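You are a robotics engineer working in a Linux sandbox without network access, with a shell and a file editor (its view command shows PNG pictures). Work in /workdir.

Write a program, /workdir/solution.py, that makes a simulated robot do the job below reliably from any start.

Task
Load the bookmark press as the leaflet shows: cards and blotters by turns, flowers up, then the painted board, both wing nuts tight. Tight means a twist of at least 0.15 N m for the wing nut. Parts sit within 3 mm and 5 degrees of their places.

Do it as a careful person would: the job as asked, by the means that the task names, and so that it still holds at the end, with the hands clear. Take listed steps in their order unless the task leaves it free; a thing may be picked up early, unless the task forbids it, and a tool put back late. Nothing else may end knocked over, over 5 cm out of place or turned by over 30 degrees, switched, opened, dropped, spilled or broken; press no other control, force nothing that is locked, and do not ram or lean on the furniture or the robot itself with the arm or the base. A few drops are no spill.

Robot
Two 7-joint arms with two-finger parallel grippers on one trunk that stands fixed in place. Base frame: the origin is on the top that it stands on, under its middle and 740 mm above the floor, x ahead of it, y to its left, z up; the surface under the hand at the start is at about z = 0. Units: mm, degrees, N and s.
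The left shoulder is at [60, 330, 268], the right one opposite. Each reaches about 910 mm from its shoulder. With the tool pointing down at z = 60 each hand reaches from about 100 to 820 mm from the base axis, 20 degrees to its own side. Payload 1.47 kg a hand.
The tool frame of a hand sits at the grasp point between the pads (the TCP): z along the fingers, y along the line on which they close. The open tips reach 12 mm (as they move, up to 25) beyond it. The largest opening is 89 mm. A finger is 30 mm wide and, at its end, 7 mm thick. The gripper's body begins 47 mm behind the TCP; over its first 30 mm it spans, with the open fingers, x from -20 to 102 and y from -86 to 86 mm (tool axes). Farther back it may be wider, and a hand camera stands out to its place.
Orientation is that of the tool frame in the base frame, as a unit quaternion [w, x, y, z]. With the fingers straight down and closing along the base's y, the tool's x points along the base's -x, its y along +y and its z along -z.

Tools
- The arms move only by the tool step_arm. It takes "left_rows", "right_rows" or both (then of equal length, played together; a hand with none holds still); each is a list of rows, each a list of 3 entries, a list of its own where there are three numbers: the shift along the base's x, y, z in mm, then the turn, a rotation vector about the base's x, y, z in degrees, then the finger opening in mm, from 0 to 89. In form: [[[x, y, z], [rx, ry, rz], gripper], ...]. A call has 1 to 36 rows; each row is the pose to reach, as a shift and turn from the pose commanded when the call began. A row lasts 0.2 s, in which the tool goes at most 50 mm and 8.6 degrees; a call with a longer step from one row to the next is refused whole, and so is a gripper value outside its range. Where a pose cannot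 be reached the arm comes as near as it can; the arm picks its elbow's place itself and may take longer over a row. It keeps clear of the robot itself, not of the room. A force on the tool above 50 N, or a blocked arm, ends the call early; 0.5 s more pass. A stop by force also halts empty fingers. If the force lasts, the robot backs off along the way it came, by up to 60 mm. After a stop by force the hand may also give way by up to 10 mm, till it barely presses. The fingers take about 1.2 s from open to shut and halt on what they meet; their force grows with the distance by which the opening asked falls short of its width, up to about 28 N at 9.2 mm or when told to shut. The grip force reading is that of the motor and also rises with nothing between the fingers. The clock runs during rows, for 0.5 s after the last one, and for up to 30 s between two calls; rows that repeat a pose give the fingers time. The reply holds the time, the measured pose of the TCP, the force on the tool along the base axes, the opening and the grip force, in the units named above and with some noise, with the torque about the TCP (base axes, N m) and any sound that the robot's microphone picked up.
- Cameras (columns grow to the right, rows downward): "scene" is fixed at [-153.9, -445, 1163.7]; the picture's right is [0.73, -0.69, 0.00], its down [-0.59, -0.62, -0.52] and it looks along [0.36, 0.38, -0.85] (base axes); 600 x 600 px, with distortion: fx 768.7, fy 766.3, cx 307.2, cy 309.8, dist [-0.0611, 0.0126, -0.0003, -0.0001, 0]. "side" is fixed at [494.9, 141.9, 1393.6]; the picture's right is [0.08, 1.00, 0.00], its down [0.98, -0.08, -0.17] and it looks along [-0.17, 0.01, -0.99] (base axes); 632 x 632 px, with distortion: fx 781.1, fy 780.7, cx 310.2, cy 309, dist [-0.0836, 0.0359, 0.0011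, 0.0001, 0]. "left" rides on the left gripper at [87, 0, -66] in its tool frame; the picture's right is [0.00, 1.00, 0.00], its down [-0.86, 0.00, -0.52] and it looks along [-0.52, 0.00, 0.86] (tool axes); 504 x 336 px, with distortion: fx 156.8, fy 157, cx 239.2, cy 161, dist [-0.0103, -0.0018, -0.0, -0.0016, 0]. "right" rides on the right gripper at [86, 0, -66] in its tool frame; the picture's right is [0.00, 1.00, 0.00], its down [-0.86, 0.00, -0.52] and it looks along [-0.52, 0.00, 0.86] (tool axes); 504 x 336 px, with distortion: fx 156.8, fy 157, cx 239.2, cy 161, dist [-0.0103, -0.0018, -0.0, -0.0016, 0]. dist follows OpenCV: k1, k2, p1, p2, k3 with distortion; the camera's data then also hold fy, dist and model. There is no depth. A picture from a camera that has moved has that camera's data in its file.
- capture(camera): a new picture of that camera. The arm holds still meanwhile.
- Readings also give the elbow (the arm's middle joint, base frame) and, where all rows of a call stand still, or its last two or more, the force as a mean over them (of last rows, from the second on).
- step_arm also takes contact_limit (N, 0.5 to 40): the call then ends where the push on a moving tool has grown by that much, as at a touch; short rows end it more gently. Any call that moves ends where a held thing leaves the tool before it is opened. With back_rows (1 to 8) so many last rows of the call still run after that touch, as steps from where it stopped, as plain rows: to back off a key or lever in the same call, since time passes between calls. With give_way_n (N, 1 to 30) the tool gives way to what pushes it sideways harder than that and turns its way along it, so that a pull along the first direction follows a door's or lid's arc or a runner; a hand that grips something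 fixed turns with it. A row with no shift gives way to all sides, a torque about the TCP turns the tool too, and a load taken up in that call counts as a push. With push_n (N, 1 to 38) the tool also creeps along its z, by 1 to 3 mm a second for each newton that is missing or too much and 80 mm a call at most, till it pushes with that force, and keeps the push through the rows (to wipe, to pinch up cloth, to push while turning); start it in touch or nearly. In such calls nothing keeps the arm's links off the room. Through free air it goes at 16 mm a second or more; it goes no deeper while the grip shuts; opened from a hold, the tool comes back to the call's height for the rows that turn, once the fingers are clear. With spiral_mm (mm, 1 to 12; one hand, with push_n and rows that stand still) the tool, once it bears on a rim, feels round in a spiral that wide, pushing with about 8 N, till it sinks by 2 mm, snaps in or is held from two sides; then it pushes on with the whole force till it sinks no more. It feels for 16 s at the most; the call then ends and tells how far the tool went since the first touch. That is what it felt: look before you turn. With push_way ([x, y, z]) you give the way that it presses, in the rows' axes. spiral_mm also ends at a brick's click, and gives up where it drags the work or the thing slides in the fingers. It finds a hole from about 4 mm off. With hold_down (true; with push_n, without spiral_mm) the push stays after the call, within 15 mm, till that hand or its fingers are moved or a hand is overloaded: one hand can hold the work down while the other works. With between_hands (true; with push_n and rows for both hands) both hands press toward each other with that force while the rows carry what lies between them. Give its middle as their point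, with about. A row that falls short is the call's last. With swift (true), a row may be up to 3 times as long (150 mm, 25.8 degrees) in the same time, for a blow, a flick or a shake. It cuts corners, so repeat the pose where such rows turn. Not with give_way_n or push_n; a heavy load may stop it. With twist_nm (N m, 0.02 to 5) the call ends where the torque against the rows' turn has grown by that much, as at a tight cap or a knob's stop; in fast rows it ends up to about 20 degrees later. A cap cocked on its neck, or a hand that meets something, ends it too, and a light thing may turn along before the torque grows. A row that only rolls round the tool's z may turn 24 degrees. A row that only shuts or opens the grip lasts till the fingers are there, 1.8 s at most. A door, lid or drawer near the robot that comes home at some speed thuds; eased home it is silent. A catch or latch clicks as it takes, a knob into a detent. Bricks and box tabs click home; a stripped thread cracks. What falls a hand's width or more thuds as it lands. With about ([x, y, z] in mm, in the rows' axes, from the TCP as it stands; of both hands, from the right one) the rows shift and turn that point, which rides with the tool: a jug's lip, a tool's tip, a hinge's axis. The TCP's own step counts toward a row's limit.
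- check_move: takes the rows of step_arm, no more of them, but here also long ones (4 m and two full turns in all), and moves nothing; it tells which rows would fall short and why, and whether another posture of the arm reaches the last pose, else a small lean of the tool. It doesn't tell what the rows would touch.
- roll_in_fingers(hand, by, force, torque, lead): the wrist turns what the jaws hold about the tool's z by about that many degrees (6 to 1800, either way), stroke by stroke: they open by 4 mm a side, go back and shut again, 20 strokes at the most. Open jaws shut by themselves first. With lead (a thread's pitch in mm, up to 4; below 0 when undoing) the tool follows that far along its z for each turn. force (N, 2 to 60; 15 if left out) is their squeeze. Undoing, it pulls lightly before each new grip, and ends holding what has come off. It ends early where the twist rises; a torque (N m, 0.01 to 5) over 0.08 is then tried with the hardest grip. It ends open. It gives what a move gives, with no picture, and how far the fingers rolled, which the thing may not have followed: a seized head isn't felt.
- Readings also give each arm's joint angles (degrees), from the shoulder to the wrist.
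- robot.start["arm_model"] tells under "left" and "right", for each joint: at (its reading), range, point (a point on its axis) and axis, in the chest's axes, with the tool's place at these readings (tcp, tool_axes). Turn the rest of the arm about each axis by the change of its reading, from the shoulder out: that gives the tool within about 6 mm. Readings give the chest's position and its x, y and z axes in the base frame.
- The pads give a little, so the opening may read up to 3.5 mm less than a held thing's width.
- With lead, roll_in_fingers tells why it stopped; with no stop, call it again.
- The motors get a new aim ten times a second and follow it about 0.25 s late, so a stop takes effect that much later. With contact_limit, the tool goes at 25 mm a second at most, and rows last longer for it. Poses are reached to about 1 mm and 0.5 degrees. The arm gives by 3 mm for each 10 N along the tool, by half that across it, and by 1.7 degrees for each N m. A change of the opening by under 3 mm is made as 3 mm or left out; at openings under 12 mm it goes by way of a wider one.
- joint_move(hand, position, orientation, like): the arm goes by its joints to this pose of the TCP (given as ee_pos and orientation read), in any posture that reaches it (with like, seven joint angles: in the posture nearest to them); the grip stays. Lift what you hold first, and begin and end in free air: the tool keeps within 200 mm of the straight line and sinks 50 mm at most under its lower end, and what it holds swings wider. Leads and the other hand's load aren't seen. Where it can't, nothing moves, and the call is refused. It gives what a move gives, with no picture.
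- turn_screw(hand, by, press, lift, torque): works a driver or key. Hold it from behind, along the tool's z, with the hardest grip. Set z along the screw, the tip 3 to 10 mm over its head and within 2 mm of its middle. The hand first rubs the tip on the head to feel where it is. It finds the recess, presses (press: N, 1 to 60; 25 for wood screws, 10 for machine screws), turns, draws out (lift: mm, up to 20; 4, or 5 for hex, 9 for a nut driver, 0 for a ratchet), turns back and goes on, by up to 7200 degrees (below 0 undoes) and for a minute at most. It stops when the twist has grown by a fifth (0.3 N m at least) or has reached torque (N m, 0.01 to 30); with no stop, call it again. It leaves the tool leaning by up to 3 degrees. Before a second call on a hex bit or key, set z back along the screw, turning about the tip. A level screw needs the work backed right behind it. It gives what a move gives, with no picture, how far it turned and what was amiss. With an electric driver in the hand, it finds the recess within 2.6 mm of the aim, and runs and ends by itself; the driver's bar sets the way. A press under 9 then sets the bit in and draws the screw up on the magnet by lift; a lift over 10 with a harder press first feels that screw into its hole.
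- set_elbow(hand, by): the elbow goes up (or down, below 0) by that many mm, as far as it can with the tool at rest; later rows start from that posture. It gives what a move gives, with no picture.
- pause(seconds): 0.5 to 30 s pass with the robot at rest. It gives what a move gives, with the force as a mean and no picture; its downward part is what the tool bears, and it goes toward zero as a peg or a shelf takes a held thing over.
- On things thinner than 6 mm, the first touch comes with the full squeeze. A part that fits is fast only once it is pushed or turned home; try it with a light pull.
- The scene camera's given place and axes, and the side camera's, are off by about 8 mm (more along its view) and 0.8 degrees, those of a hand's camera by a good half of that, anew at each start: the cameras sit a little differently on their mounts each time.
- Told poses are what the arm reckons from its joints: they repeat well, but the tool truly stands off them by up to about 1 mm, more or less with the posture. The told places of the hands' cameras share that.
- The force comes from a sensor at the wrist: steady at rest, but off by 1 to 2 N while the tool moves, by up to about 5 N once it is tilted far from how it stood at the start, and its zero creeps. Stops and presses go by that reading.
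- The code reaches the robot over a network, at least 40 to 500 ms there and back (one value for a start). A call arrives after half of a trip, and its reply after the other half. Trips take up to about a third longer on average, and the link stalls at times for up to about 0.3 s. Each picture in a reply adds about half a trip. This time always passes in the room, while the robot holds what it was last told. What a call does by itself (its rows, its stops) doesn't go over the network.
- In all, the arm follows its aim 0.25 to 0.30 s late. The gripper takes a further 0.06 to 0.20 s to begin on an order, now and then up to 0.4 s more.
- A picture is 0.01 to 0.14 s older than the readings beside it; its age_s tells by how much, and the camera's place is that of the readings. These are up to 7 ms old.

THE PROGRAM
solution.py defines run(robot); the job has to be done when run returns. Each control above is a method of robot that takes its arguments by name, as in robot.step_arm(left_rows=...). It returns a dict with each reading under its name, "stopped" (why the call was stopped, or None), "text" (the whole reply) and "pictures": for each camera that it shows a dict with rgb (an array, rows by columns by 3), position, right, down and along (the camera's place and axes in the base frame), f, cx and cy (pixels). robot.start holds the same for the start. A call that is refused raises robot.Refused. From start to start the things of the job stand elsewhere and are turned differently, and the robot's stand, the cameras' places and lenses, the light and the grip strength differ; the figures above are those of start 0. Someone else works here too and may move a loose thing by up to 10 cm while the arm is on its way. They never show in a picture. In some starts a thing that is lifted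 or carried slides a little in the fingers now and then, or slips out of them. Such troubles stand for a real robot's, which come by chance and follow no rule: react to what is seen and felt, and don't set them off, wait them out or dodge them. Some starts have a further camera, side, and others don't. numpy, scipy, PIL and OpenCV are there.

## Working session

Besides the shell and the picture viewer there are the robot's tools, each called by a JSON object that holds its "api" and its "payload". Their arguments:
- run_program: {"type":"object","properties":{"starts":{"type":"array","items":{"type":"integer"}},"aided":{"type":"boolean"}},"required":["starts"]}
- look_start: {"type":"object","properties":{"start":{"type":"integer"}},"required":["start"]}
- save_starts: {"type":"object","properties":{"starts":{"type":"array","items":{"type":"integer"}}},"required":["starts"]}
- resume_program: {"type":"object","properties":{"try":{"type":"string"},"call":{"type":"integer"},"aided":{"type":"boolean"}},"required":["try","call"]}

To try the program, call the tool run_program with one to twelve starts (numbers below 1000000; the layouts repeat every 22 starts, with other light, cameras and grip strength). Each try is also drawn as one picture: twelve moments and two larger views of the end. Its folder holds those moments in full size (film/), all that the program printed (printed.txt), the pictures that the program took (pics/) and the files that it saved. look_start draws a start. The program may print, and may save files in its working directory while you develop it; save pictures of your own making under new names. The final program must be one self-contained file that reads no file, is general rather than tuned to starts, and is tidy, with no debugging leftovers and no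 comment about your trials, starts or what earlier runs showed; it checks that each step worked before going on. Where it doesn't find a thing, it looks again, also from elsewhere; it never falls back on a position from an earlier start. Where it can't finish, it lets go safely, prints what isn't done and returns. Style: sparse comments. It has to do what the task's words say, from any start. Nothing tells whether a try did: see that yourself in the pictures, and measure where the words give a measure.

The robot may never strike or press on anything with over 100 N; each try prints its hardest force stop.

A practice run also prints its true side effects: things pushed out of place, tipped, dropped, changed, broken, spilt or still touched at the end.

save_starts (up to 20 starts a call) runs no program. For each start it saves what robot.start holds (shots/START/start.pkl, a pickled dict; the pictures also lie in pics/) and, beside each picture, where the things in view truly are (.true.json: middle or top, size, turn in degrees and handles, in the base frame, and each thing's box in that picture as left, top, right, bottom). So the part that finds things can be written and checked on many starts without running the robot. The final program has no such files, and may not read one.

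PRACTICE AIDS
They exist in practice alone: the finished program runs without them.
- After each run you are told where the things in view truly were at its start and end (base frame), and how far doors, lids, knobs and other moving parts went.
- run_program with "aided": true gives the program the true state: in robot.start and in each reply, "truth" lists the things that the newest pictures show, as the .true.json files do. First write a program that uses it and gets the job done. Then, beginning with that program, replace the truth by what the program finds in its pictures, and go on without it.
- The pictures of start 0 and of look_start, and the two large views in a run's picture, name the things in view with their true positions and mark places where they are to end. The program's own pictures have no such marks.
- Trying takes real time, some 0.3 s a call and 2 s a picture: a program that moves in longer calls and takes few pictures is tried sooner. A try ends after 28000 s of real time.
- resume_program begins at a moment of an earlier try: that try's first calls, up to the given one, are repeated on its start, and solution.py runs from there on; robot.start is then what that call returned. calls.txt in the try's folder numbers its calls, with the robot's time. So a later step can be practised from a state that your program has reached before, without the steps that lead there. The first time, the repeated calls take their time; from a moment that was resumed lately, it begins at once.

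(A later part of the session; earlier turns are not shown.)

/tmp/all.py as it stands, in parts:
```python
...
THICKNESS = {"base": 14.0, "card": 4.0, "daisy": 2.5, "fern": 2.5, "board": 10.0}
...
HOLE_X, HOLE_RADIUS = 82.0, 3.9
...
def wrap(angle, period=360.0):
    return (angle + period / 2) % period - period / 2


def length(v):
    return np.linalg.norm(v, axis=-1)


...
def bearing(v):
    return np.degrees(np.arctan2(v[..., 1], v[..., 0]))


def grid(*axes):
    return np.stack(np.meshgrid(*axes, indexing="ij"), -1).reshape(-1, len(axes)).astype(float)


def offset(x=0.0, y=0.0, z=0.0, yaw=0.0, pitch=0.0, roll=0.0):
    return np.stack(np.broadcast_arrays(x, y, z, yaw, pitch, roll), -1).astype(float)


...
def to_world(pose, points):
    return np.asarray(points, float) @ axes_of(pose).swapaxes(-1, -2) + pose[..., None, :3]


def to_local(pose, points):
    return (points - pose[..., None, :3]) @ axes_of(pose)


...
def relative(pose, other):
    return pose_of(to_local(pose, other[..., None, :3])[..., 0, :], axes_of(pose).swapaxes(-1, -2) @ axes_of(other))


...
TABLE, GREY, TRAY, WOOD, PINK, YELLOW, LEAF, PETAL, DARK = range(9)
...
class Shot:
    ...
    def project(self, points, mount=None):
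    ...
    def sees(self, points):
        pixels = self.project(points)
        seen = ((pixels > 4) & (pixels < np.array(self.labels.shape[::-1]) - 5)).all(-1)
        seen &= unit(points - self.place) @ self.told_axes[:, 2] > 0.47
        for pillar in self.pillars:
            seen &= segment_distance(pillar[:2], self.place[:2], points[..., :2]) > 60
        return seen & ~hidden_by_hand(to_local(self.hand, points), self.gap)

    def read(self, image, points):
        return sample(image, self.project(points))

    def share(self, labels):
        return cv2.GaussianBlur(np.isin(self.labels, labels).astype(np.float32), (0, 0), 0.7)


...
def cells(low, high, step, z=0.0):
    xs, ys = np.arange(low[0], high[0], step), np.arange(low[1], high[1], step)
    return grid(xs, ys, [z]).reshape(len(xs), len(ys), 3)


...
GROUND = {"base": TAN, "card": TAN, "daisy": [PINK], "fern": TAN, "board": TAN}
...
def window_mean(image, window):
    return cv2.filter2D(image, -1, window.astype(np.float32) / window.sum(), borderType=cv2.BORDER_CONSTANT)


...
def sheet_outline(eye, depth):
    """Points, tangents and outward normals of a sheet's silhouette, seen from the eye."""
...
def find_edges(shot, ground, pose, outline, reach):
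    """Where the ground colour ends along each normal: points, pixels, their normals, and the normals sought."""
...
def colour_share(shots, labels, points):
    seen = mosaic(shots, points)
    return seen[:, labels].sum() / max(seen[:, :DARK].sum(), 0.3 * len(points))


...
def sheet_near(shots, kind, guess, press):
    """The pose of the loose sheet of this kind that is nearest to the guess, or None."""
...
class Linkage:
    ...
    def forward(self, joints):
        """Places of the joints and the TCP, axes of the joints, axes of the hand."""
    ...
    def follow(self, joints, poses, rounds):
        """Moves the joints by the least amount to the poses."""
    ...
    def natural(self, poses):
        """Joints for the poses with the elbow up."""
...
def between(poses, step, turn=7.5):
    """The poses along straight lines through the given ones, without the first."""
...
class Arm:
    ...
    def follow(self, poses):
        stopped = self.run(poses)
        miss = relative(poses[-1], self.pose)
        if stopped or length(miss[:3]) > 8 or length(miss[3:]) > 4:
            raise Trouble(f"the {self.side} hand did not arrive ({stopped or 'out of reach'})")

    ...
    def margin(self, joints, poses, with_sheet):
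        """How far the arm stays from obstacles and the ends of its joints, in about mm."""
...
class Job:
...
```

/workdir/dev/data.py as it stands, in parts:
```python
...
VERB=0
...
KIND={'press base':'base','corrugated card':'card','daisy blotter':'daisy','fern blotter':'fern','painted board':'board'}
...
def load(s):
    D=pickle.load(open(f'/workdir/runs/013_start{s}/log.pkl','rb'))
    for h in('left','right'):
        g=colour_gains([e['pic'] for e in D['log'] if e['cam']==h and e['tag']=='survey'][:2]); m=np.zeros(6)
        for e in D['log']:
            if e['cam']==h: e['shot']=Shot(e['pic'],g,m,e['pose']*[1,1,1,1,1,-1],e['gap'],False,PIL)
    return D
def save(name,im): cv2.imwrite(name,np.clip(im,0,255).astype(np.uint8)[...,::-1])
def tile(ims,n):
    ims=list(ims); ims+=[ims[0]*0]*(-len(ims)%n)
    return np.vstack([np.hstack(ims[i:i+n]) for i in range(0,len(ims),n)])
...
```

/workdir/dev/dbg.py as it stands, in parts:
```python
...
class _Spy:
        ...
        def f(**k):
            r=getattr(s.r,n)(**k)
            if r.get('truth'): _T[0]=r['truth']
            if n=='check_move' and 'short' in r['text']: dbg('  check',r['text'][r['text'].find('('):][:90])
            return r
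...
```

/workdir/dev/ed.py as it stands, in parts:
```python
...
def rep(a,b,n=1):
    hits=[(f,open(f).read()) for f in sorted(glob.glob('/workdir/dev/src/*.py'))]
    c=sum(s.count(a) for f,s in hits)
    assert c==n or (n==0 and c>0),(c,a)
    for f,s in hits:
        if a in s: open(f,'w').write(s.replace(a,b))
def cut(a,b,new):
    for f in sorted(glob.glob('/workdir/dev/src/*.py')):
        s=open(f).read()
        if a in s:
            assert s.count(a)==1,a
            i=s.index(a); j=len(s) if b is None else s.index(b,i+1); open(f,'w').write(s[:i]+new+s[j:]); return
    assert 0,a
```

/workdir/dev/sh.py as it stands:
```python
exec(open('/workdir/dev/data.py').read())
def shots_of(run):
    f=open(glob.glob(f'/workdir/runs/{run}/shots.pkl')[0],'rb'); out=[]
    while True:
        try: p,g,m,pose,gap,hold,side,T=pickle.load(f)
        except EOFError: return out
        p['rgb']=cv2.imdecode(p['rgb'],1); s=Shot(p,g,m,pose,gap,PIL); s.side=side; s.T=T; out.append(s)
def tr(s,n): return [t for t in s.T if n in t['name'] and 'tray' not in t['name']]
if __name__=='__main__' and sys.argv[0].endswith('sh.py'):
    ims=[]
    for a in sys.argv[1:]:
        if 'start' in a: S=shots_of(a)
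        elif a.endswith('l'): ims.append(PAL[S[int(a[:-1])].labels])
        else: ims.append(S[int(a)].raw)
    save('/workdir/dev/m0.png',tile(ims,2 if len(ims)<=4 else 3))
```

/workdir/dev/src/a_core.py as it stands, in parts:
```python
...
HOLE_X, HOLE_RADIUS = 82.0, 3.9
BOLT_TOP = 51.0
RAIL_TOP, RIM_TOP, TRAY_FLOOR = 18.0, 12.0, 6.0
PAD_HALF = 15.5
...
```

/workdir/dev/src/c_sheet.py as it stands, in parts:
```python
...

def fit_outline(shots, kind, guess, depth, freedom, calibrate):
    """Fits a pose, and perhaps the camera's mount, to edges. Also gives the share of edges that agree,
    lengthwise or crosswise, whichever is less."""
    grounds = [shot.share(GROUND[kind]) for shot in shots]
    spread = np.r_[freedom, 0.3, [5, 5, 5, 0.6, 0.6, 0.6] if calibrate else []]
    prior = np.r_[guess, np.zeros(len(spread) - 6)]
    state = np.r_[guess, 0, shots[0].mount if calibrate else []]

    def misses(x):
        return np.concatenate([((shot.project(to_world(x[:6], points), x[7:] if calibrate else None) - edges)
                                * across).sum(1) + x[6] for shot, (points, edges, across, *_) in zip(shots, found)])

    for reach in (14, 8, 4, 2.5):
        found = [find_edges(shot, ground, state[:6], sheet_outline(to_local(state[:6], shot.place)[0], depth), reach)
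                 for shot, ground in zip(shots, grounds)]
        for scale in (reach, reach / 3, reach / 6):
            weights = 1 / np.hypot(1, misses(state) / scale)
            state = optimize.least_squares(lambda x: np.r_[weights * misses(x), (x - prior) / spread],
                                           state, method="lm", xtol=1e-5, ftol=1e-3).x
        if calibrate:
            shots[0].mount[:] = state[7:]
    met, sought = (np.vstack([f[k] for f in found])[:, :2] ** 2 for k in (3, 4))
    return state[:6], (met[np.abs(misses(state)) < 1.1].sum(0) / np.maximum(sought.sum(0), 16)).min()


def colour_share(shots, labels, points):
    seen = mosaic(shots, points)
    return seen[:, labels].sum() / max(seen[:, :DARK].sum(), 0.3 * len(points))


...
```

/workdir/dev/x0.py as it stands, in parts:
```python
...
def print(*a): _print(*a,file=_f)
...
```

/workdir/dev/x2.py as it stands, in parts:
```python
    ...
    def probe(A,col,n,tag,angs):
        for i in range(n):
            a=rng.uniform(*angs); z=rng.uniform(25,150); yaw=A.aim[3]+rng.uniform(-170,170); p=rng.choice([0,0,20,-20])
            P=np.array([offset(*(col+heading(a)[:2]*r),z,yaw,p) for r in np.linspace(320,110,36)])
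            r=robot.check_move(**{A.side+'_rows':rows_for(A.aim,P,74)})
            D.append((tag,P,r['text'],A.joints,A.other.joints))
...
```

```bash
cd /workdir && python - <<'E'
import sys
sys.argv=['x']
exec(open('dev/sh.py').read())
ims=[]
for r in [0,4,18,20]:
    S=shots_of(f'020_start{r}'); print(len(S)); ims.append(S[0].raw[::-1,::-1])
save('dev/m0.png',tile(ims,2))
import re,collections
C=collections.Counter()
for r in [0,4,18,20]:
    D,_=pickle.load(open(f'runs/020_start{r}/probe.pkl','rb'))
    for tag,P,t,j,jo in D:
        m=re.search(r'\(row (\d+): ([^;]*);',t); C[tag,m and m[2]]+=1
print(C); print(D[0][2])
E
```

```text
3
3
3
3
Counter({('old', 'the arm would meet the other arm'): 367, ('new', 'the arm would meet the other arm'): 354, ('own', "the arm would meet the robot's body"): 146, ('post', None): 97, ('own', 'joint 2, 4 at its end (1 is at the shoulder)'): 60, ('new', "the arm would meet the robot's body"): 59, ('post', 'the arm would meet the other arm'): 51, ('old', "the arm would meet the robot's body"): 31, ('old', 'the arm is stretched'): 25, ('new', 'the arm is stretched'): 20, ('old', None): 17, ('own', None): 15, ('post', "the arm would meet the robot's body"): 12, ('own', 'joint 4 at its end (1 is at the shoulder)'): 11, ('new', None): 7, ('own', 'joint 4, 7 at its end (1 is at the shoulder)'): 7, ('own', 'joint 2, 7 at its end (1 is at the shoulder)'): 1})
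right hand would fall short: row 24, 25, 26, 27, 28, 29, 30, 31, 32, 33, 34, 35, 36 (row 24: the arm would meet the other arm; short by 4.0 mm and 0.0 degrees; no clear posture reaches the last pose from here)
```

View /workdir/dev/m0.png

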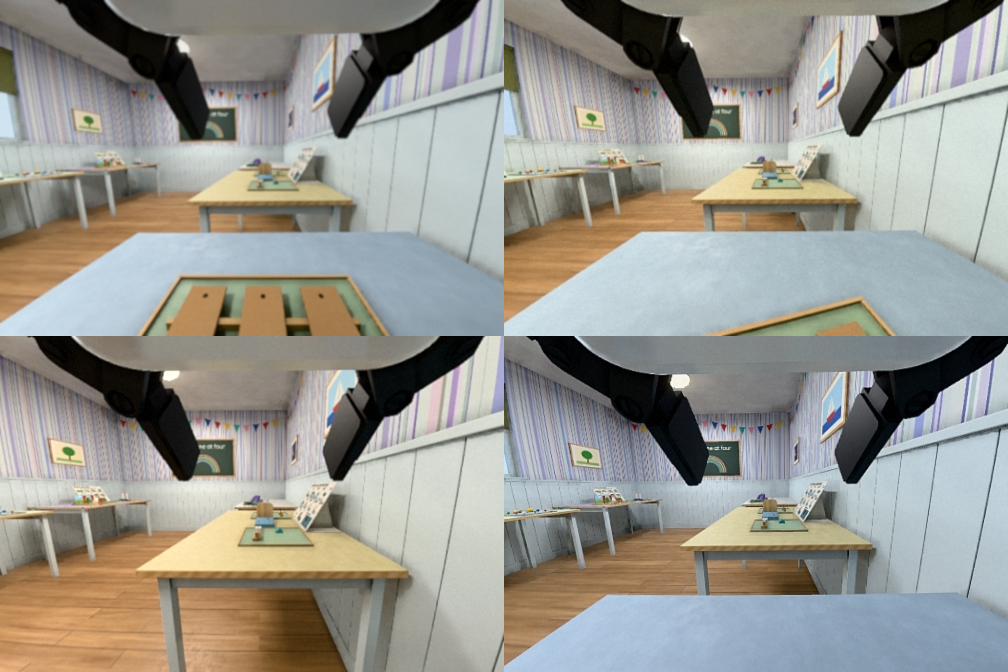

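```bash
cd /workdir && cat > dev/t8.py <<'E'
import sys
exec(open('dev/data.py').read())
import re,collections
A=[]
for r in [0,4,18,20]:
    D,M=pickle.load(open(f'runs/020_start{r}/probe.pkl','rb'))
    for tag,P,t,j,jo in D:
        m=re.search(r'\(row (\d+): ([^;]*); short by ([\d.]+)',t)
        if m and int(m[1])>1:
            p=P[int(m[1])-1]; col={'own':[60,-330],'post':[0,0]}.get(tag,[60,330]); v=p[:2]-col
            A.append((tag,m[2][-9:],length(v)+min(6,float(m[3])),bearing(v),p[2],wrap(p[3]-bearing(v)),p[4],p,j,jo))
if __name__=='__main__' and 't8' in sys.argv[0]:
  for tag in('old','new','own'):
    print(tag,'pitch0: rows bearing, cols |yaw-bearing| (0=camera toward column): min/median/max r')
    for z0,z1 in((25,80),(80,150)):
      for b in ((-85,-60),(-60,-30),(-30,0)) if tag!='own' else ((-40,80),):
        o=[]
        for y in((0,40),(40,90),(90,140),(140,181)):
            r=[a[2] for a in A if a[0]==tag and a[6]==0 and b[0]<=a[3]<b[1] and y[0]<=abs(a[5])<y[1] and z0<=a[4]<z1]
            o.append('%3d/%3d/%3d'%tuple(np.percentile(r,[0,50,100])) if r else ' '*11)
        print(' z',z0,b,*o,sep='  ')
  for a in A:
    if a[0]=='post' and 'body' in a[1]: print(np.array(a[2:7]).round())
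  print(M['left'])
E
python dev/t8.py
```

```text
old pitch0: rows bearing, cols |yaw-bearing| (0=camera toward column): min/median/max r
 z  25  (-85, -60)  182/190/319  182/185/200  182/194/313  185/194/197
 z  25  (-60, -30)  176/177/192  173/182/193  174/182/196  170/180/185
 z  25  (-30, 0)  164/180/182  158/167/180  146/160/175  152/164/180
 z  80  (-85, -60)  185/192/200  186/199/223  182/194/205  182/191/205
 z  80  (-60, -30)  175/179/236  176/188/197  176/189/194  176/181/187
 z  80  (-30, 0)  158/171/218  162/182/194  146/170/181  149/180/193
new pitch0: rows bearing, cols |yaw-bearing| (0=camera toward column): min/median/max r
 z  25  (-85, -60)  170/176/180  140/175/181  155/174/180  174/178/180
 z  25  (-60, -30)  175/176/180  161/172/188  163/175/181  163/176/176
 z  25  (-30, 0)  156/179/182  150/182/198  151/162/176  134/161/163
 z  80  (-85, -60)  175/178/206  168/176/181  180/185/188  176/179/186
 z  80  (-60, -30)  173/180/228  173/182/199  170/182/194  173/177/191
 z  80  (-30, 0)  134/175/236  133/152/188  144/158/188  140/154/163
own pitch0: rows bearing, cols |yaw-bearing| (0=camera toward column): min/median/max r
 z  25  (-40, 80)  175/200/265  152/164/284  156/163/192  158/170/188
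 z  80  (-40, 80)  140/173/188  121/142/156  127/145/158  121/133/152
[115.  32.  62.   9.   0.]
[134.   5. 123.  -6. -20.]
[ 114.    9.   28. -123.   20.]
[ 314.   52.   70. -167.  -20.]
[127.  28.  35. -10.   0.]
[164.   8.  31.   3. -20.]
[290.  54.  72. 165. -20.]
{'at': [30.93, 11.75, 11.88, 93.91, -2.44, 74.52, -136.84], 'range': [[-175.0, 175.0], [-116.0, 118.0], [-175.0, 175.0], [-3.0, 181.0], [-175.0, 175.0], [-95.0, 178.0], [-175.0, 175.0]], 'point': [[60.0, 330.0, 0.0], [60.0, 330.0, 0.0], [111.2, 299.3, 286.9], [148.8, 264.2, 276.4], [406.6, 26.4, 260.1], [406.6, 26.4, 260.1], [462.1, -25.8, 163.2]], 'axis': [[0.0, 0.0, -1.0], [0.514, 0.8578, 0.0], [-0.1747, 0.1047, -0.979], [0.6759, 0.7358, -0.0419], [-0.7024, 0.6604, 0.2655], [0.6848, 0.7287, -0.001], [-0.0004, 0.0017, 1.0]], 'slides': [False, False, False, False, False, False, False], 'tcp': [462.1, -26.1, 13.4], 'tool_axes': [[-1.0, 0.001, -0.0004], [0.001, 1.0, -0.0017], [0.0004, -0.0017, -1.0]]}
```

```bash
cd /workdir && sed -n 219,241p runs/019_start20/out.txt | cut -c1-150; cat > /tmp/t.py <<'E'
exec(open('dev/data.py').read())
class R: Refused=IOError
r=R(); r.start=pickle.load(open(f'shots/20/start.pkl','rb')); j=Job(r); L=j.arms[0]
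j.room.leaflet_foot=531;j.room.leaflet_middle=62;j.room.leaflet_half=220
q=L.rest_joints[None]
for p in between([L.rest,offset(319,243,247,-87,25.5)],45):
    q=L.links.follow(q,p[None],3); print(p,q[0].round(),L.margin(q,p[None],False),L.links.forward(q)[0][0,3].round(),L.links.natural(p[None]).round())
E
python /tmp/t.py
```

```text
TROUBLE the right hand finds no way there
  r 253.6 [ 289.8 -490.5 234.8 120.1 -0.06 -0.1 ] 88.8 [0.1, 0.4, 0.1] 0.02   
  r 255.4 [ 331.9 -483.8 230.9 97.6 23.55 -0.07] 88.8 [-0.1, 0.4, 0.8] 0.01   
shot 39
  r 257.4 [ 300.2 -256. 234.2 94.19 25.35 -0.22] 88.8 [0.1, 0.5, -0.4] 0.0   
shot 40
  r 259.4 [327.7 -38.5 235.9 92.24 24.83 -0. ] 88.8 [-0.2, 0.2, -0.6] 0.01   
shot 41
  r 260.8 [210.9 -35.4 179.9 104.26 19.08 -0.41] 88.8 [0.0, 0.0, -0.1] 0.01   
shot 42
  r 263.8 [ 289.8 -490.3 233.9 120.25 -0.51 0.03] 88.8 [0.0, 0.3, 0.2] 0.01   
reset right [ -1.5 -43.9 -27.3 148.5 -19.1 73.3 43.7]
  l 267.6 [329.5 498.7 236.6 -89.81 21.68 -0.29] 88.8 [0.2, 0.1, 0.0] 0.0   
shot 43
no route left [293.12 239.69 240.42 -90.05 23.81 0. ] [ -41.7 -46.12 -37.24 -44.38 -174.51 -182.07 -176.76 -177.25]
no route left [ 316.33 228.85 243.09 -104.04 23.81 0. ] [ -35.86 -38.99 -28.82 -38.09 -188.36 -192.07 -170.77 -172.04]
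no route left [ 309.61 258.58 231.13 -105.9 26.64 0. ] [ -36.31 -37.79 -26.11 -35.06 -188.78 -192.11 -178.91 -180.4 ]
no route left [293.64 266.18 240.43 -84.44 23.29 0. ] [-43.52 -48.29 -43.07 -48.55 -62.17 -66.83 -78.21 -80.72]
no route left [288.98 230.29 245.66 -98.44 22.68 0. ] [ -38.92 -41.63 -28.75 -37.38 -161.6 -170.97 -170.03 -170.97]
no route left [322.11 251.56 244.59 -93.45 18.23 0. ] [ -35.58 -42.65 -39.14 -45.02 -191.64 -194.33 -172.61 -173.91]
no route left [288.9 244.17 224.95 -97.88 17.13 0. ] [ -36.13 -39.57 -26.16 -35.37 -175.67 -179.9 -178.97 -179.31]
no route left [319.24 243.37 247.32 -87.14 25.55 0. ] [-43.11 -48.52 -45.89 -50.23 -62.72 -66.91 -77.62 -80.14]
  l 270.4 [ 169. 570. 235.7 -140.12 0.1 0.4 ] 88.8 [-0.3, 0.3, 0.1] -0.02   
[ 188.62  529.12  236.5  -133.38    3.19    0.  ] [-64. -54.   5. 157.   5.  73. -16.] [59.49] [-25. 144. 484.] [[-58. -53.  -0. 157.   1.  73. -11.]]
[ 207.25  488.25  238.   -126.75    6.38    0.  ] [-62. -64.  11. 161.  11.  77.  -5.] [20.79] [-45. 113. 442.] [[-46. -63.   0. 161.  -1.  75.   7.]]
[ 225.88  447.38  239.5  -120.12    9.56    0.  ] [-59. -74.  19. 163.  17.  81.   7.] [-10.92] [-65.  92. 397.] [[-31. -69.   1. 164.  -4.  77.  30.]]
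[ 244.5   406.5   241.   -113.5    12.75    0.  ] [-55. -81.  28. 163.  24.  85.  19.] [-26.09] [-80.  83. 357.] [[-13. -70.   2. 164.  -8.  79.  55.]]
[ 263.12  365.62  242.5  -106.88   15.94    0.  ] [-53. -86.  37. 160.  30.  89.  32.] [-30.96] [-87.  79. 329.] [[  3. -64.   3. 161. -13.  80.  80.]]
[ 281.75  324.75  244.   -100.25   19.12    0.  ] [-53. -89.  45. 154.  34.  93.  43.] [-36.13] [-84.  74. 312.] [[ 16. -53.   4. 156. -16.  80. 101.]]
[300.38 283.88 245.5  -93.62  22.31   0.  ] [-55. -90.  52. 147.  38.  97.  54.] [-44.19] [-72.  66. 302.] [[ 26. -41.   4. 149. -18.  81. 119.]]
[319.  243.  247.  -87.   25.5   0. ] [-59. -90.  57. 137.  39. 102.  64.] [-49.95] [-53.  56. 299.] [[ 31. -28.   4. 141. -18.  84. 132.]]
```

```bash
cd /workdir && python dev/sh.py 019_start0 50 51 52 53; python - <<'E'
import sys
sys.argv=['x']
exec(open('dev/sh.py').read())
S=shots_of('019_start0'); s=S[39]
P=offset(388.34,441.33,18,90); xs=np.arange(-140,141,1.)
for y in (43,):
    l=s.read(s.labels,to_world(P,grid(xs,[y],[0]))); print(xs[l==WOOD])
E
```

```text
[-134. -133. -132. -131. -130. -129. -128.  -55.  -54.  -53.  -52.  -51.  -50.  -49.  -48.  -47.  -46.   40.   41.   42.   43.   44.   45.   46.   47.   48.   49.   50.   51.   52.   53.   54.   55.
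  119.  120.  121.  122.  123.]
```

View /workdir/dev/m0.png

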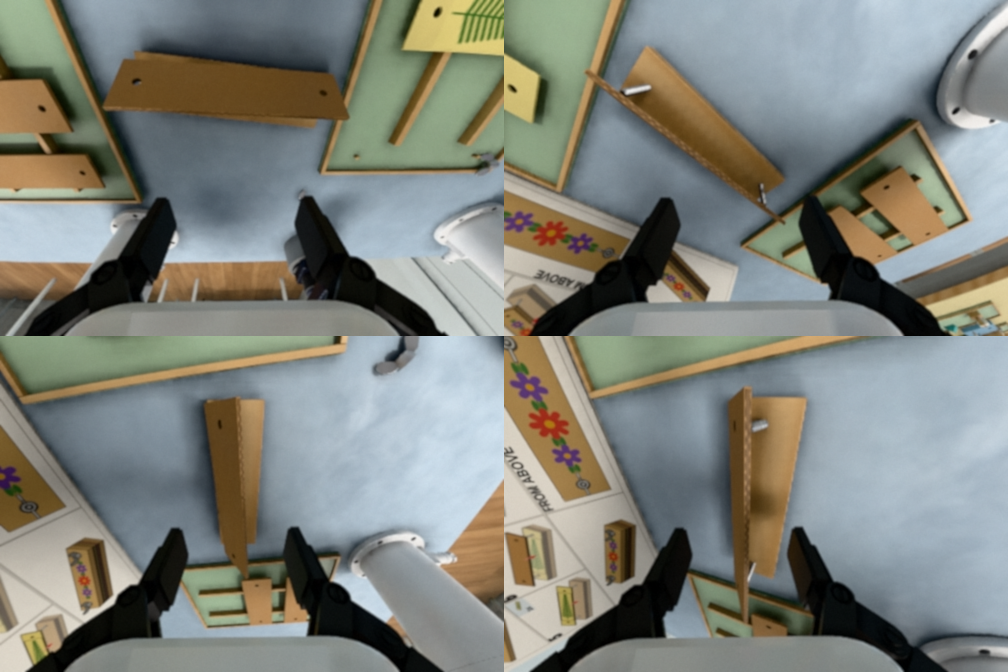

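```bash
cd /workdir && cat > dev/t9.py <<'E'
import sys
sys.argv=['x']+sys.argv[1:]
exec(open('dev/sh.py').read())
import os
if not os.path.exists('/tmp/hov.pkl'):
    H=[]
    for r in sorted(glob.glob('runs/01[789]_*')):
        S=shots_of(r[5:])
        for i,s in enumerate(S):
            if abs(s.gap-74)<1.5:
                t=[t for t in s.T if t['name'] in KIND and length(np.array(t['centre'][:2])-s.hand[:2])<30 and t['name']!='press base']
                if t:
                    t=max(t,key=lambda t:t['centre'][2])
                    if t['tilt']<30: H.append((r[5:],i,s,t))
    pickle.dump(H,open('/tmp/hov.pkl','wb'))
H=pickle.load(open('/tmp/hov.pkl','rb'))
E=[]
for r,i,s,t in H:
    k=KIND[t['name']]; g=offset(*t['centre'],t['yaw'])+offset(z=THICKNESS[k]/2)
    p=sheet_near([s],k,g*[1,1,0,1,1,1]+offset(z=22),None)
    if p is None: print(r,i,k,'NONE'); continue
    e=relative(g,p); e[3]=wrap(e[3],180); e[4]=length(p[4:])-t['tilt']; E.append(e[:5])
    if np.abs(e[:5]).max()>1.8: print(r,i,k,s.hand[2].round(),e[:5],t['tilt'])
print(len(H),np.median(np.abs(E),0),np.std(E,0))
E
time python dev/t9.py
```

```text
017_start0 54 board 88.0 [-13.67   0.25   5.13  -0.51   0.74] 3
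017_start0 58 card 82.0 [-0.81 -0.59  5.72 -0.06  3.71] 0
017_start1 24 card 125.0 [ 0.07 -0.26  2.76 -0.47  4.38] 0
017_start1 25 card 80.0 [-0.55  0.05  4.98 -0.34  3.36] 0
017_start1 47 card 80.0 [ 0.78 -0.54  4.67 -0.18  3.53] 0
017_start1 79 card 80.0 [-0.16 -0.19  4.87 -0.3   3.44] 0
017_start1 103 fern 79.0 [ 0.31  1.44  4.58 -0.32 12.56] 0
017_start7 34 card 78.0 [ 0.73 -0.82  4.3   0.2   3.5 ] 0
018_start0 24 card 79.0 [-0.42 -0.36  5.26 -0.06  3.45] 0
018_start0 40 card 80.0 [-0.72 -0.38  5.24 -0.05  3.48] 0
018_start0 70 fern 79.0 [ 0.74 -0.15  6.16 -0.51  3.84] 0
018_start1 24 card 79.0 [-0.7   0.11  4.93 -0.52  3.64] 0
018_start18 20 board 125.0 [-0.41 -0.11  3.34 -0.    1.68] 5
018_start18 32 board 125.0 [-0.78  1.94 15.19  1.3   6.79] 5
018_start18 33 board 89.0 [-1.29  0.79  8.23  0.83  3.45] 5
018_start18 34 board 95.0 [0.47 0.97 9.51 0.87 3.44] 5
018_start18 37 card 80.0 [-0.35 -0.34  5.56  0.48  3.79] 0
018_start18 52 card 80.0 [-0.57 -0.5   5.65  0.52  3.76] 0
018_start18 62 card 110.0 [-0.57  2.95 -0.25  0.64  4.96] 0
018_start18 72 card 80.0 [0.62 0.6  5.77 0.49 3.86] 0
018_start18 80 card 110.0 [-0.1  -4.77 -1.09 -0.31  9.17] 0
018_start18 82 fern 80.0 [ 0.87  0.63  6.86 -0.19  4.55] 0
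018_start4 23 card 125.0 [-1.04 -0.14  8.05 -0.29  5.71] 0
018_start4 24 card 78.0 [-0.72  0.22  4.25 -0.12  3.24] 0
018_start4 30 card 110.0 [ 1.78 -1.23 -1.35  0.81  3.16] 0
018_start4 39 card 124.0 [-0.59 -0.28  7.89 -0.43  5.79] 0
018_start4 40 card 79.0 [-0.2   0.25  4.21 -0.23  3.37] 0
018_start5 21 board 88.0 [-22.15  -0.15  -5.9   -0.15   4.2 ] 2
018_start5 24 card 78.0 [22.55  0.86 -2.77  0.41  0.36] 0
018_start5 45 card 130.0 [ 1.84  0.14 -3.26 -0.06 -1.07] 12
018_start7 24 card 78.0 [ 0.06 -0.53  3.97  0.12  3.96] 0
018_start7 30 card 110.0 [ 0.69 -0.97 -2.06 -0.39  0.34] 0
018_start7 56 card 78.0 [ 0.   -0.36  3.99  0.09  3.93] 0
018_start7 71 card 125.0 [ 0.93 -0.16 -1.86 -0.02  0.23] 0
018_start7 72 card 78.0 [ 0.04 -0.3   3.85  0.09  3.92] 0
018_start7 78 card 110.0 [-2.77 -4.87 -0.94 -1.12  8.71] 0
019_start0 21 board 90.0 [-13.66  -0.2    5.44  -0.4    0.66] 3
019_start0 40 card 80.0 [ 1.19 -0.95  5.99  0.12  3.55] 0
019_start18 20 board 126.0 [-0.41  0.26  3.35  0.01  1.71] 5
019_start18 74 daisy 124.0 [-1.58 -0.52 -1.18  0.28 -8.2 ] 17
019_start18 75 daisy 77.0 [-1.42 -0.07 -0.32  0.38 -4.52] 17
019_start18 86 daisy 125.0 [-1.71 -0.15 -1.27  0.28 -8.03] 17
019_start18 97 daisy 125.0 [-1.85 -0.22 -0.83  0.28 -7.27] 17
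019_start18 108 daisy 125.0 [-1.36 -0.24 -1.24  0.26 -7.25] 17
019_start18 119 daisy 125.0 [-1.76 -0.18 -1.43  0.31 -7.23] 17
019_start20 20 board 125.0 [ 0.39  0.27  2.02 -0.6   0.26] 2
019_start20 21 board 91.0 [ 0.67  0.27  3.3  -0.84  2.01] 2
019_start5 20 board 125.0 [-21.82   0.32  -7.81  -1.04   5.47] 2
019_start5 21 board 89.0 [-22.5   -0.1   -5.61  -0.55   4.11] 2
019_start5 40 card 79.0 [21.07  0.22 -1.98  0.06  0.63] 0
019_start5 55 card 79.0 [-1.41 -0.17  4.86  0.21  3.58] 0
019_start5 61 fern 79.0 [-0.9   0.54  5.29 -0.22  4.26] 0
019_start5 66 card 126.0 [-2.38 -0.02  8.61  0.03  6.19] 0
019_start5 67 card 88.0 [-1.65  0.33  4.27  0.19  3.42] 0
222 [0.44 0.33 0.67 0.2  0.44] [3.6  0.68 2.51 0.36 2.24]
real	1m7.227s
user	1m5.079s
sys	0m2.141s
```

```bash
cd /workdir && python dev/sh.py 017_start0 54 017_start1 103 018_start18 32 018_start5 24 019_start5 20 019_start18 74
```

```text
(no output)
```

View /workdir/dev/m0.png

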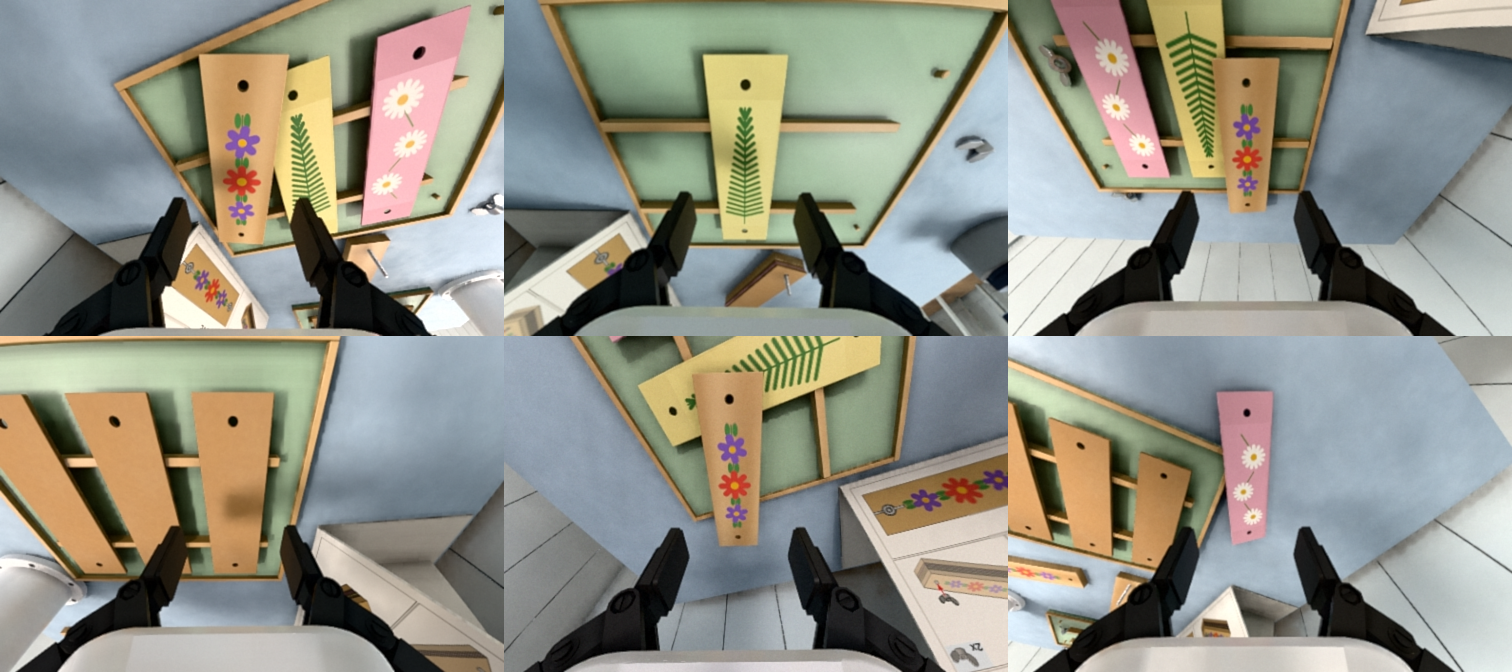

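```bash
cd /workdir && cp -r dev/src dev/src_019 && cat dev/ed.py && python - <<'E'
exec(open('dev/ed.py').read())
cut('def fit_outline(','def colour_share(','''def find_holes(shot, pose, reach):
    """Those of the holes that show as dark dots within so many mm of their places, and their pixels."""
    patch = cells((-34, -34), (35, 35), 1)
    radius = length(cells((-9, -9), (10, 10), 1))
    holes, pixels = [], []
    for hole in HOLES:
        points = to_world(pose, hole + patch)
        light = np.log(shot.read(shot.rgb, points).mean(-1) + 10)
        dip = cv2.erode(light, np.uint8(np.abs(radius - 8.5) < 1)) - window_mean(light, radius < HOLE_RADIUS)
        dip *= shot.sees(points) & (length(patch * [1, 1.5, 0]) < reach)
        if dip.max() > 0.12:
            dot = length(patch - patch.reshape(-1, 3)[dip.argmax()]) < 6.5
            darkness = np.clip(np.percentile(light[dot], 75) - light[dot], 1e-6, dip.max())
            holes.append(hole)
            pixels.append(shot.project(np.average(points[dot], 0, darkness)))
    return np.reshape(holes, (-1, 3)), np.reshape(pixels, (-1, 2))


def fit_outline(shots, kind, guess, depth, freedom, calibrate):
    """Fits a pose, and perhaps the camera's mount, to edges and open holes. Also gives the share of edges
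    that agree, lengthwise or crosswise, whichever is less."""
    grounds = [shot.share(GROUND[kind]) for shot in shots]
    spread = np.r_[freedom, 0.3, [5, 5, 5, 0.6, 0.6, 0.6] if calibrate else []]
    prior = np.r_[guess, np.zeros(len(spread) - 6)]
    state = np.r_[guess, 0, shots[0].mount if calibrate else []]
    with_holes = shots if freedom[4] > 1 else []

    def misses(x):
        return np.concatenate([((shot.project(to_world(x[:6], points), x[7:] if calibrate else None) - edges)
                                * across).sum(1) + x[6] for shot, (points, edges, across, *_) in zip(shots, found)])

    def others(x, weight):
        return np.concatenate([(x - prior) / spread] + [weight * (shot.project(to_world(x[:6], points)) - pixels).ravel()
                                                        for shot, (points, pixels) in zip(shots, holes)])

    def solve(residuals):
        return optimize.least_squares(residuals, state, method="lm", xtol=1e-5, ftol=1e-3).x

    holes = [find_holes(shot, guess, 24) for shot in with_holes]
    state = solve(lambda x: others(x, 1))
    for reach in (14, 8, 4, 2.5):
        holes = [find_holes(shot, state[:6], 1.5 * reach) for shot in with_holes]
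        found = [find_edges(shot, ground, state[:6], sheet_outline(to_local(state[:6], shot.place)[0], depth), reach)
                 for shot, ground in zip(shots, grounds)]
        for scale in (reach, reach / 3, reach / 6):
            weights = 1 / np.hypot(1, misses(state) / scale)
            state = solve(lambda x: np.r_[weights * misses(x), others(x, reach)])
        if calibrate:
            shots[0].mount[:] = state[7:]
    met, sought = (np.vstack([f[k] for f in found])[:, :2] ** 2 for k in (3, 4))
    return state[:6], (met[np.abs(misses(state)) < 1.1].sum(0) / np.maximum(sought.sum(0), 16)).min()


''')
rep('BOLT_TOP = 51.0\n','HOLES = np.array([[-HOLE_X, 0, 0], [HOLE_X, 0, 0]])\nBOLT_TOP = 51.0\n')
E
time python dev/t9.py
```

```text
import glob
def rep(a,b,n=1):
    hits=[(f,open(f).read()) for f in sorted(glob.glob('/workdir/dev/src/*.py'))]
    c=sum(s.count(a) for f,s in hits)
    assert c==n or (n==0 and c>0),(c,a)
    for f,s in hits:
        if a in s: open(f,'w').write(s.replace(a,b))
def cut(a,b,new):
    for f in sorted(glob.glob('/workdir/dev/src/*.py')):
        s=open(f).read()
        if a in s:
            assert s.count(a)==1,a
            i=s.index(a); j=len(s) if b is None else s.index(b,i+1); open(f,'w').write(s[:i]+new+s[j:]); return
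    assert 0,a
018_start0 21 board 90.0 [ 0.4  -0.04  1.81 -0.56 -0.37] 3
018_start18 62 card 110.0 [-0.85  3.14 -0.16  0.6   5.48] 0
018_start18 80 card 110.0 [-0.1  -4.77 -1.09 -0.31  9.17] 0
018_start4 30 card 110.0 [ 1.78 -1.23 -1.35  0.81  3.16] 0
018_start5 23 card 124.0 [ 1.3   0.79 -1.83  0.43  0.56] 0
018_start5 45 card 130.0 [ 1.8   0.11 -3.35 -0.04 -1.12] 12
018_start5 63 daisy 125.0 [ -2.93   1.55 -14.82   1.57  13.07] 0
018_start5 75 daisy 124.0 [ -2.55   1.31 -14.61   1.45  12.99] 0
018_start7 30 card 110.0 [ 0.69 -0.97 -2.06 -0.39  0.34] 0
018_start7 71 card 125.0 [ 0.94 -0.21 -1.92 -0.04  0.26] 0
018_start7 78 card 110.0 [-2.77 -4.87 -0.94 -1.12  8.71] 0
019_start0 26 daisy 125.0 [-0.34 -0.29  2.04 -0.02  0.55] 0
019_start0 29 daisy 124.0 [-0.59  0.3   3.05  0.46  1.34] 0
019_start0 32 daisy 125.0 [-0.09 -0.07  2.3   0.08  1.25] 0
019_start18 26 daisy 124.0 [ -2.06   2.56 -13.1    2.25  13.12] 0
019_start18 42 daisy 126.0 [ 0.34 -0.51  2.25 -0.04  0.75] 0
019_start18 45 daisy 123.0 [-0.25  0.48  2.41 -0.12  0.41] 0
019_start18 48 daisy 125.0 [-0.17 -0.34  2.84 -0.04  1.2 ] 0
019_start18 61 daisy 124.0 [-1.09 -0.67  2.08 -0.36  0.51] 0
019_start18 74 daisy 124.0 [-1.31 -0.12 -1.33  0.26 -4.75] 17
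019_start18 75 daisy 77.0 [-1.28  0.18 -0.47  0.36 -2.41] 17
019_start18 86 daisy 125.0 [-1.45  0.17 -1.55  0.27 -5.24] 17
019_start18 97 daisy 125.0 [-1.56  0.13 -0.88  0.29 -4.25] 17
019_start18 108 daisy 125.0 [-1.09  0.04 -1.54  0.25 -4.75] 17
019_start18 119 daisy 125.0 [-1.44  0.19 -1.34  0.31 -3.88] 17
019_start5 26 daisy 125.0 [ -1.52   2.71 -14.04   1.73  12.9 ] 0
222 [0.36 0.34 0.57 0.24 0.47] [0.68 0.72 2.1  0.42 2.1 ]
real	1m14.680s
user	1m12.848s
sys	0m1.919s
```

```bash
cd /workdir && cat > /tmp/t.py <<'E'
import sys
sys.argv=['x']
exec(open('dev/sh.py').read())
H=pickle.load(open('/tmp/hov.pkl','rb')); VERB=1
_f=find_holes
def find_holes(s,p,r):
    o=_f(s,p,r); print('  holes',p,r,o[1].ravel()); return o
ims=[]
for r,i,s,t in H:
  if (r,i) in(('019_start5',26),('019_start0',29)):
    k=KIND[t['name']]; g=offset(*t['centre'],t['yaw'])+offset(z=THICKNESS[k]/2); print(g,s.project(to_world(g,HOLES)).ravel())
    p=sheet_near([s],k,g*[1,1,0,1,1,1]+offset(z=22),None); ims.append(cv2.resize(s.raw[40:230,170:310],None,fx=3,fy=3))
save('dev/m0.png',tile(ims,2))
E
python /tmp/t.py
```

```text
[160.   140.     2.25 -45.     0.     0.  ] [239.78 195.47 240.08  78.04]
  holes [160. 140.  22. 136.   0.   0.] 24 [238.66  78.58]
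  holes [160.53 139.35  21.99 135.96  -0.01   0.  ] 21.0 [238.57  78.68]
  holes [160.02 140.87   1.99 135.59   0.37   1.83] 12.0 [238.96  78.79 240.15 197.08]
  holes [159.97 140.4    6.92 135.54   1.29   0.59] 6.0 [238.86  78.82 240.18 197.07]
  holes [159.88 140.54   6.09 135.5    1.29   0.58] 3.75 [238.86  78.83 240.16 197.09]
fit daisy 1 [159.8  140.62   5.3  135.46   1.27   0.4 ] 1.0 1.0 0.96
[300.   179.     2.25 -30.     0.     0.  ] [233.7   76.21 236.37 193.74]
  holes [284. 191.  22. 152.   0.   0.] 24 [240.48 179.27 234.33  76.84]
  holes [297.37 185.22   5.52 151.97 -18.38   0.  ] 21.0 [240.34 179.15 234.33  76.88]
  holes [300.41 182.7  -12.61 151.96 -12.61  10.39] 12.0 [240.34 179.19 234.22  76.83]
  holes [300.45 182.3  -13.57 151.87 -12.09   7.9 ] 6.0 [240.35 179.19 234.22  76.82]
  holes [300.03 182.36 -11.45 151.81 -12.98   3.79] 3.75 [240.34 179.19 234.23  76.85]
fit daisy 1 [300.04 182.11 -11.79 151.73 -12.82   1.43] 0.46 0.93 0.94
```

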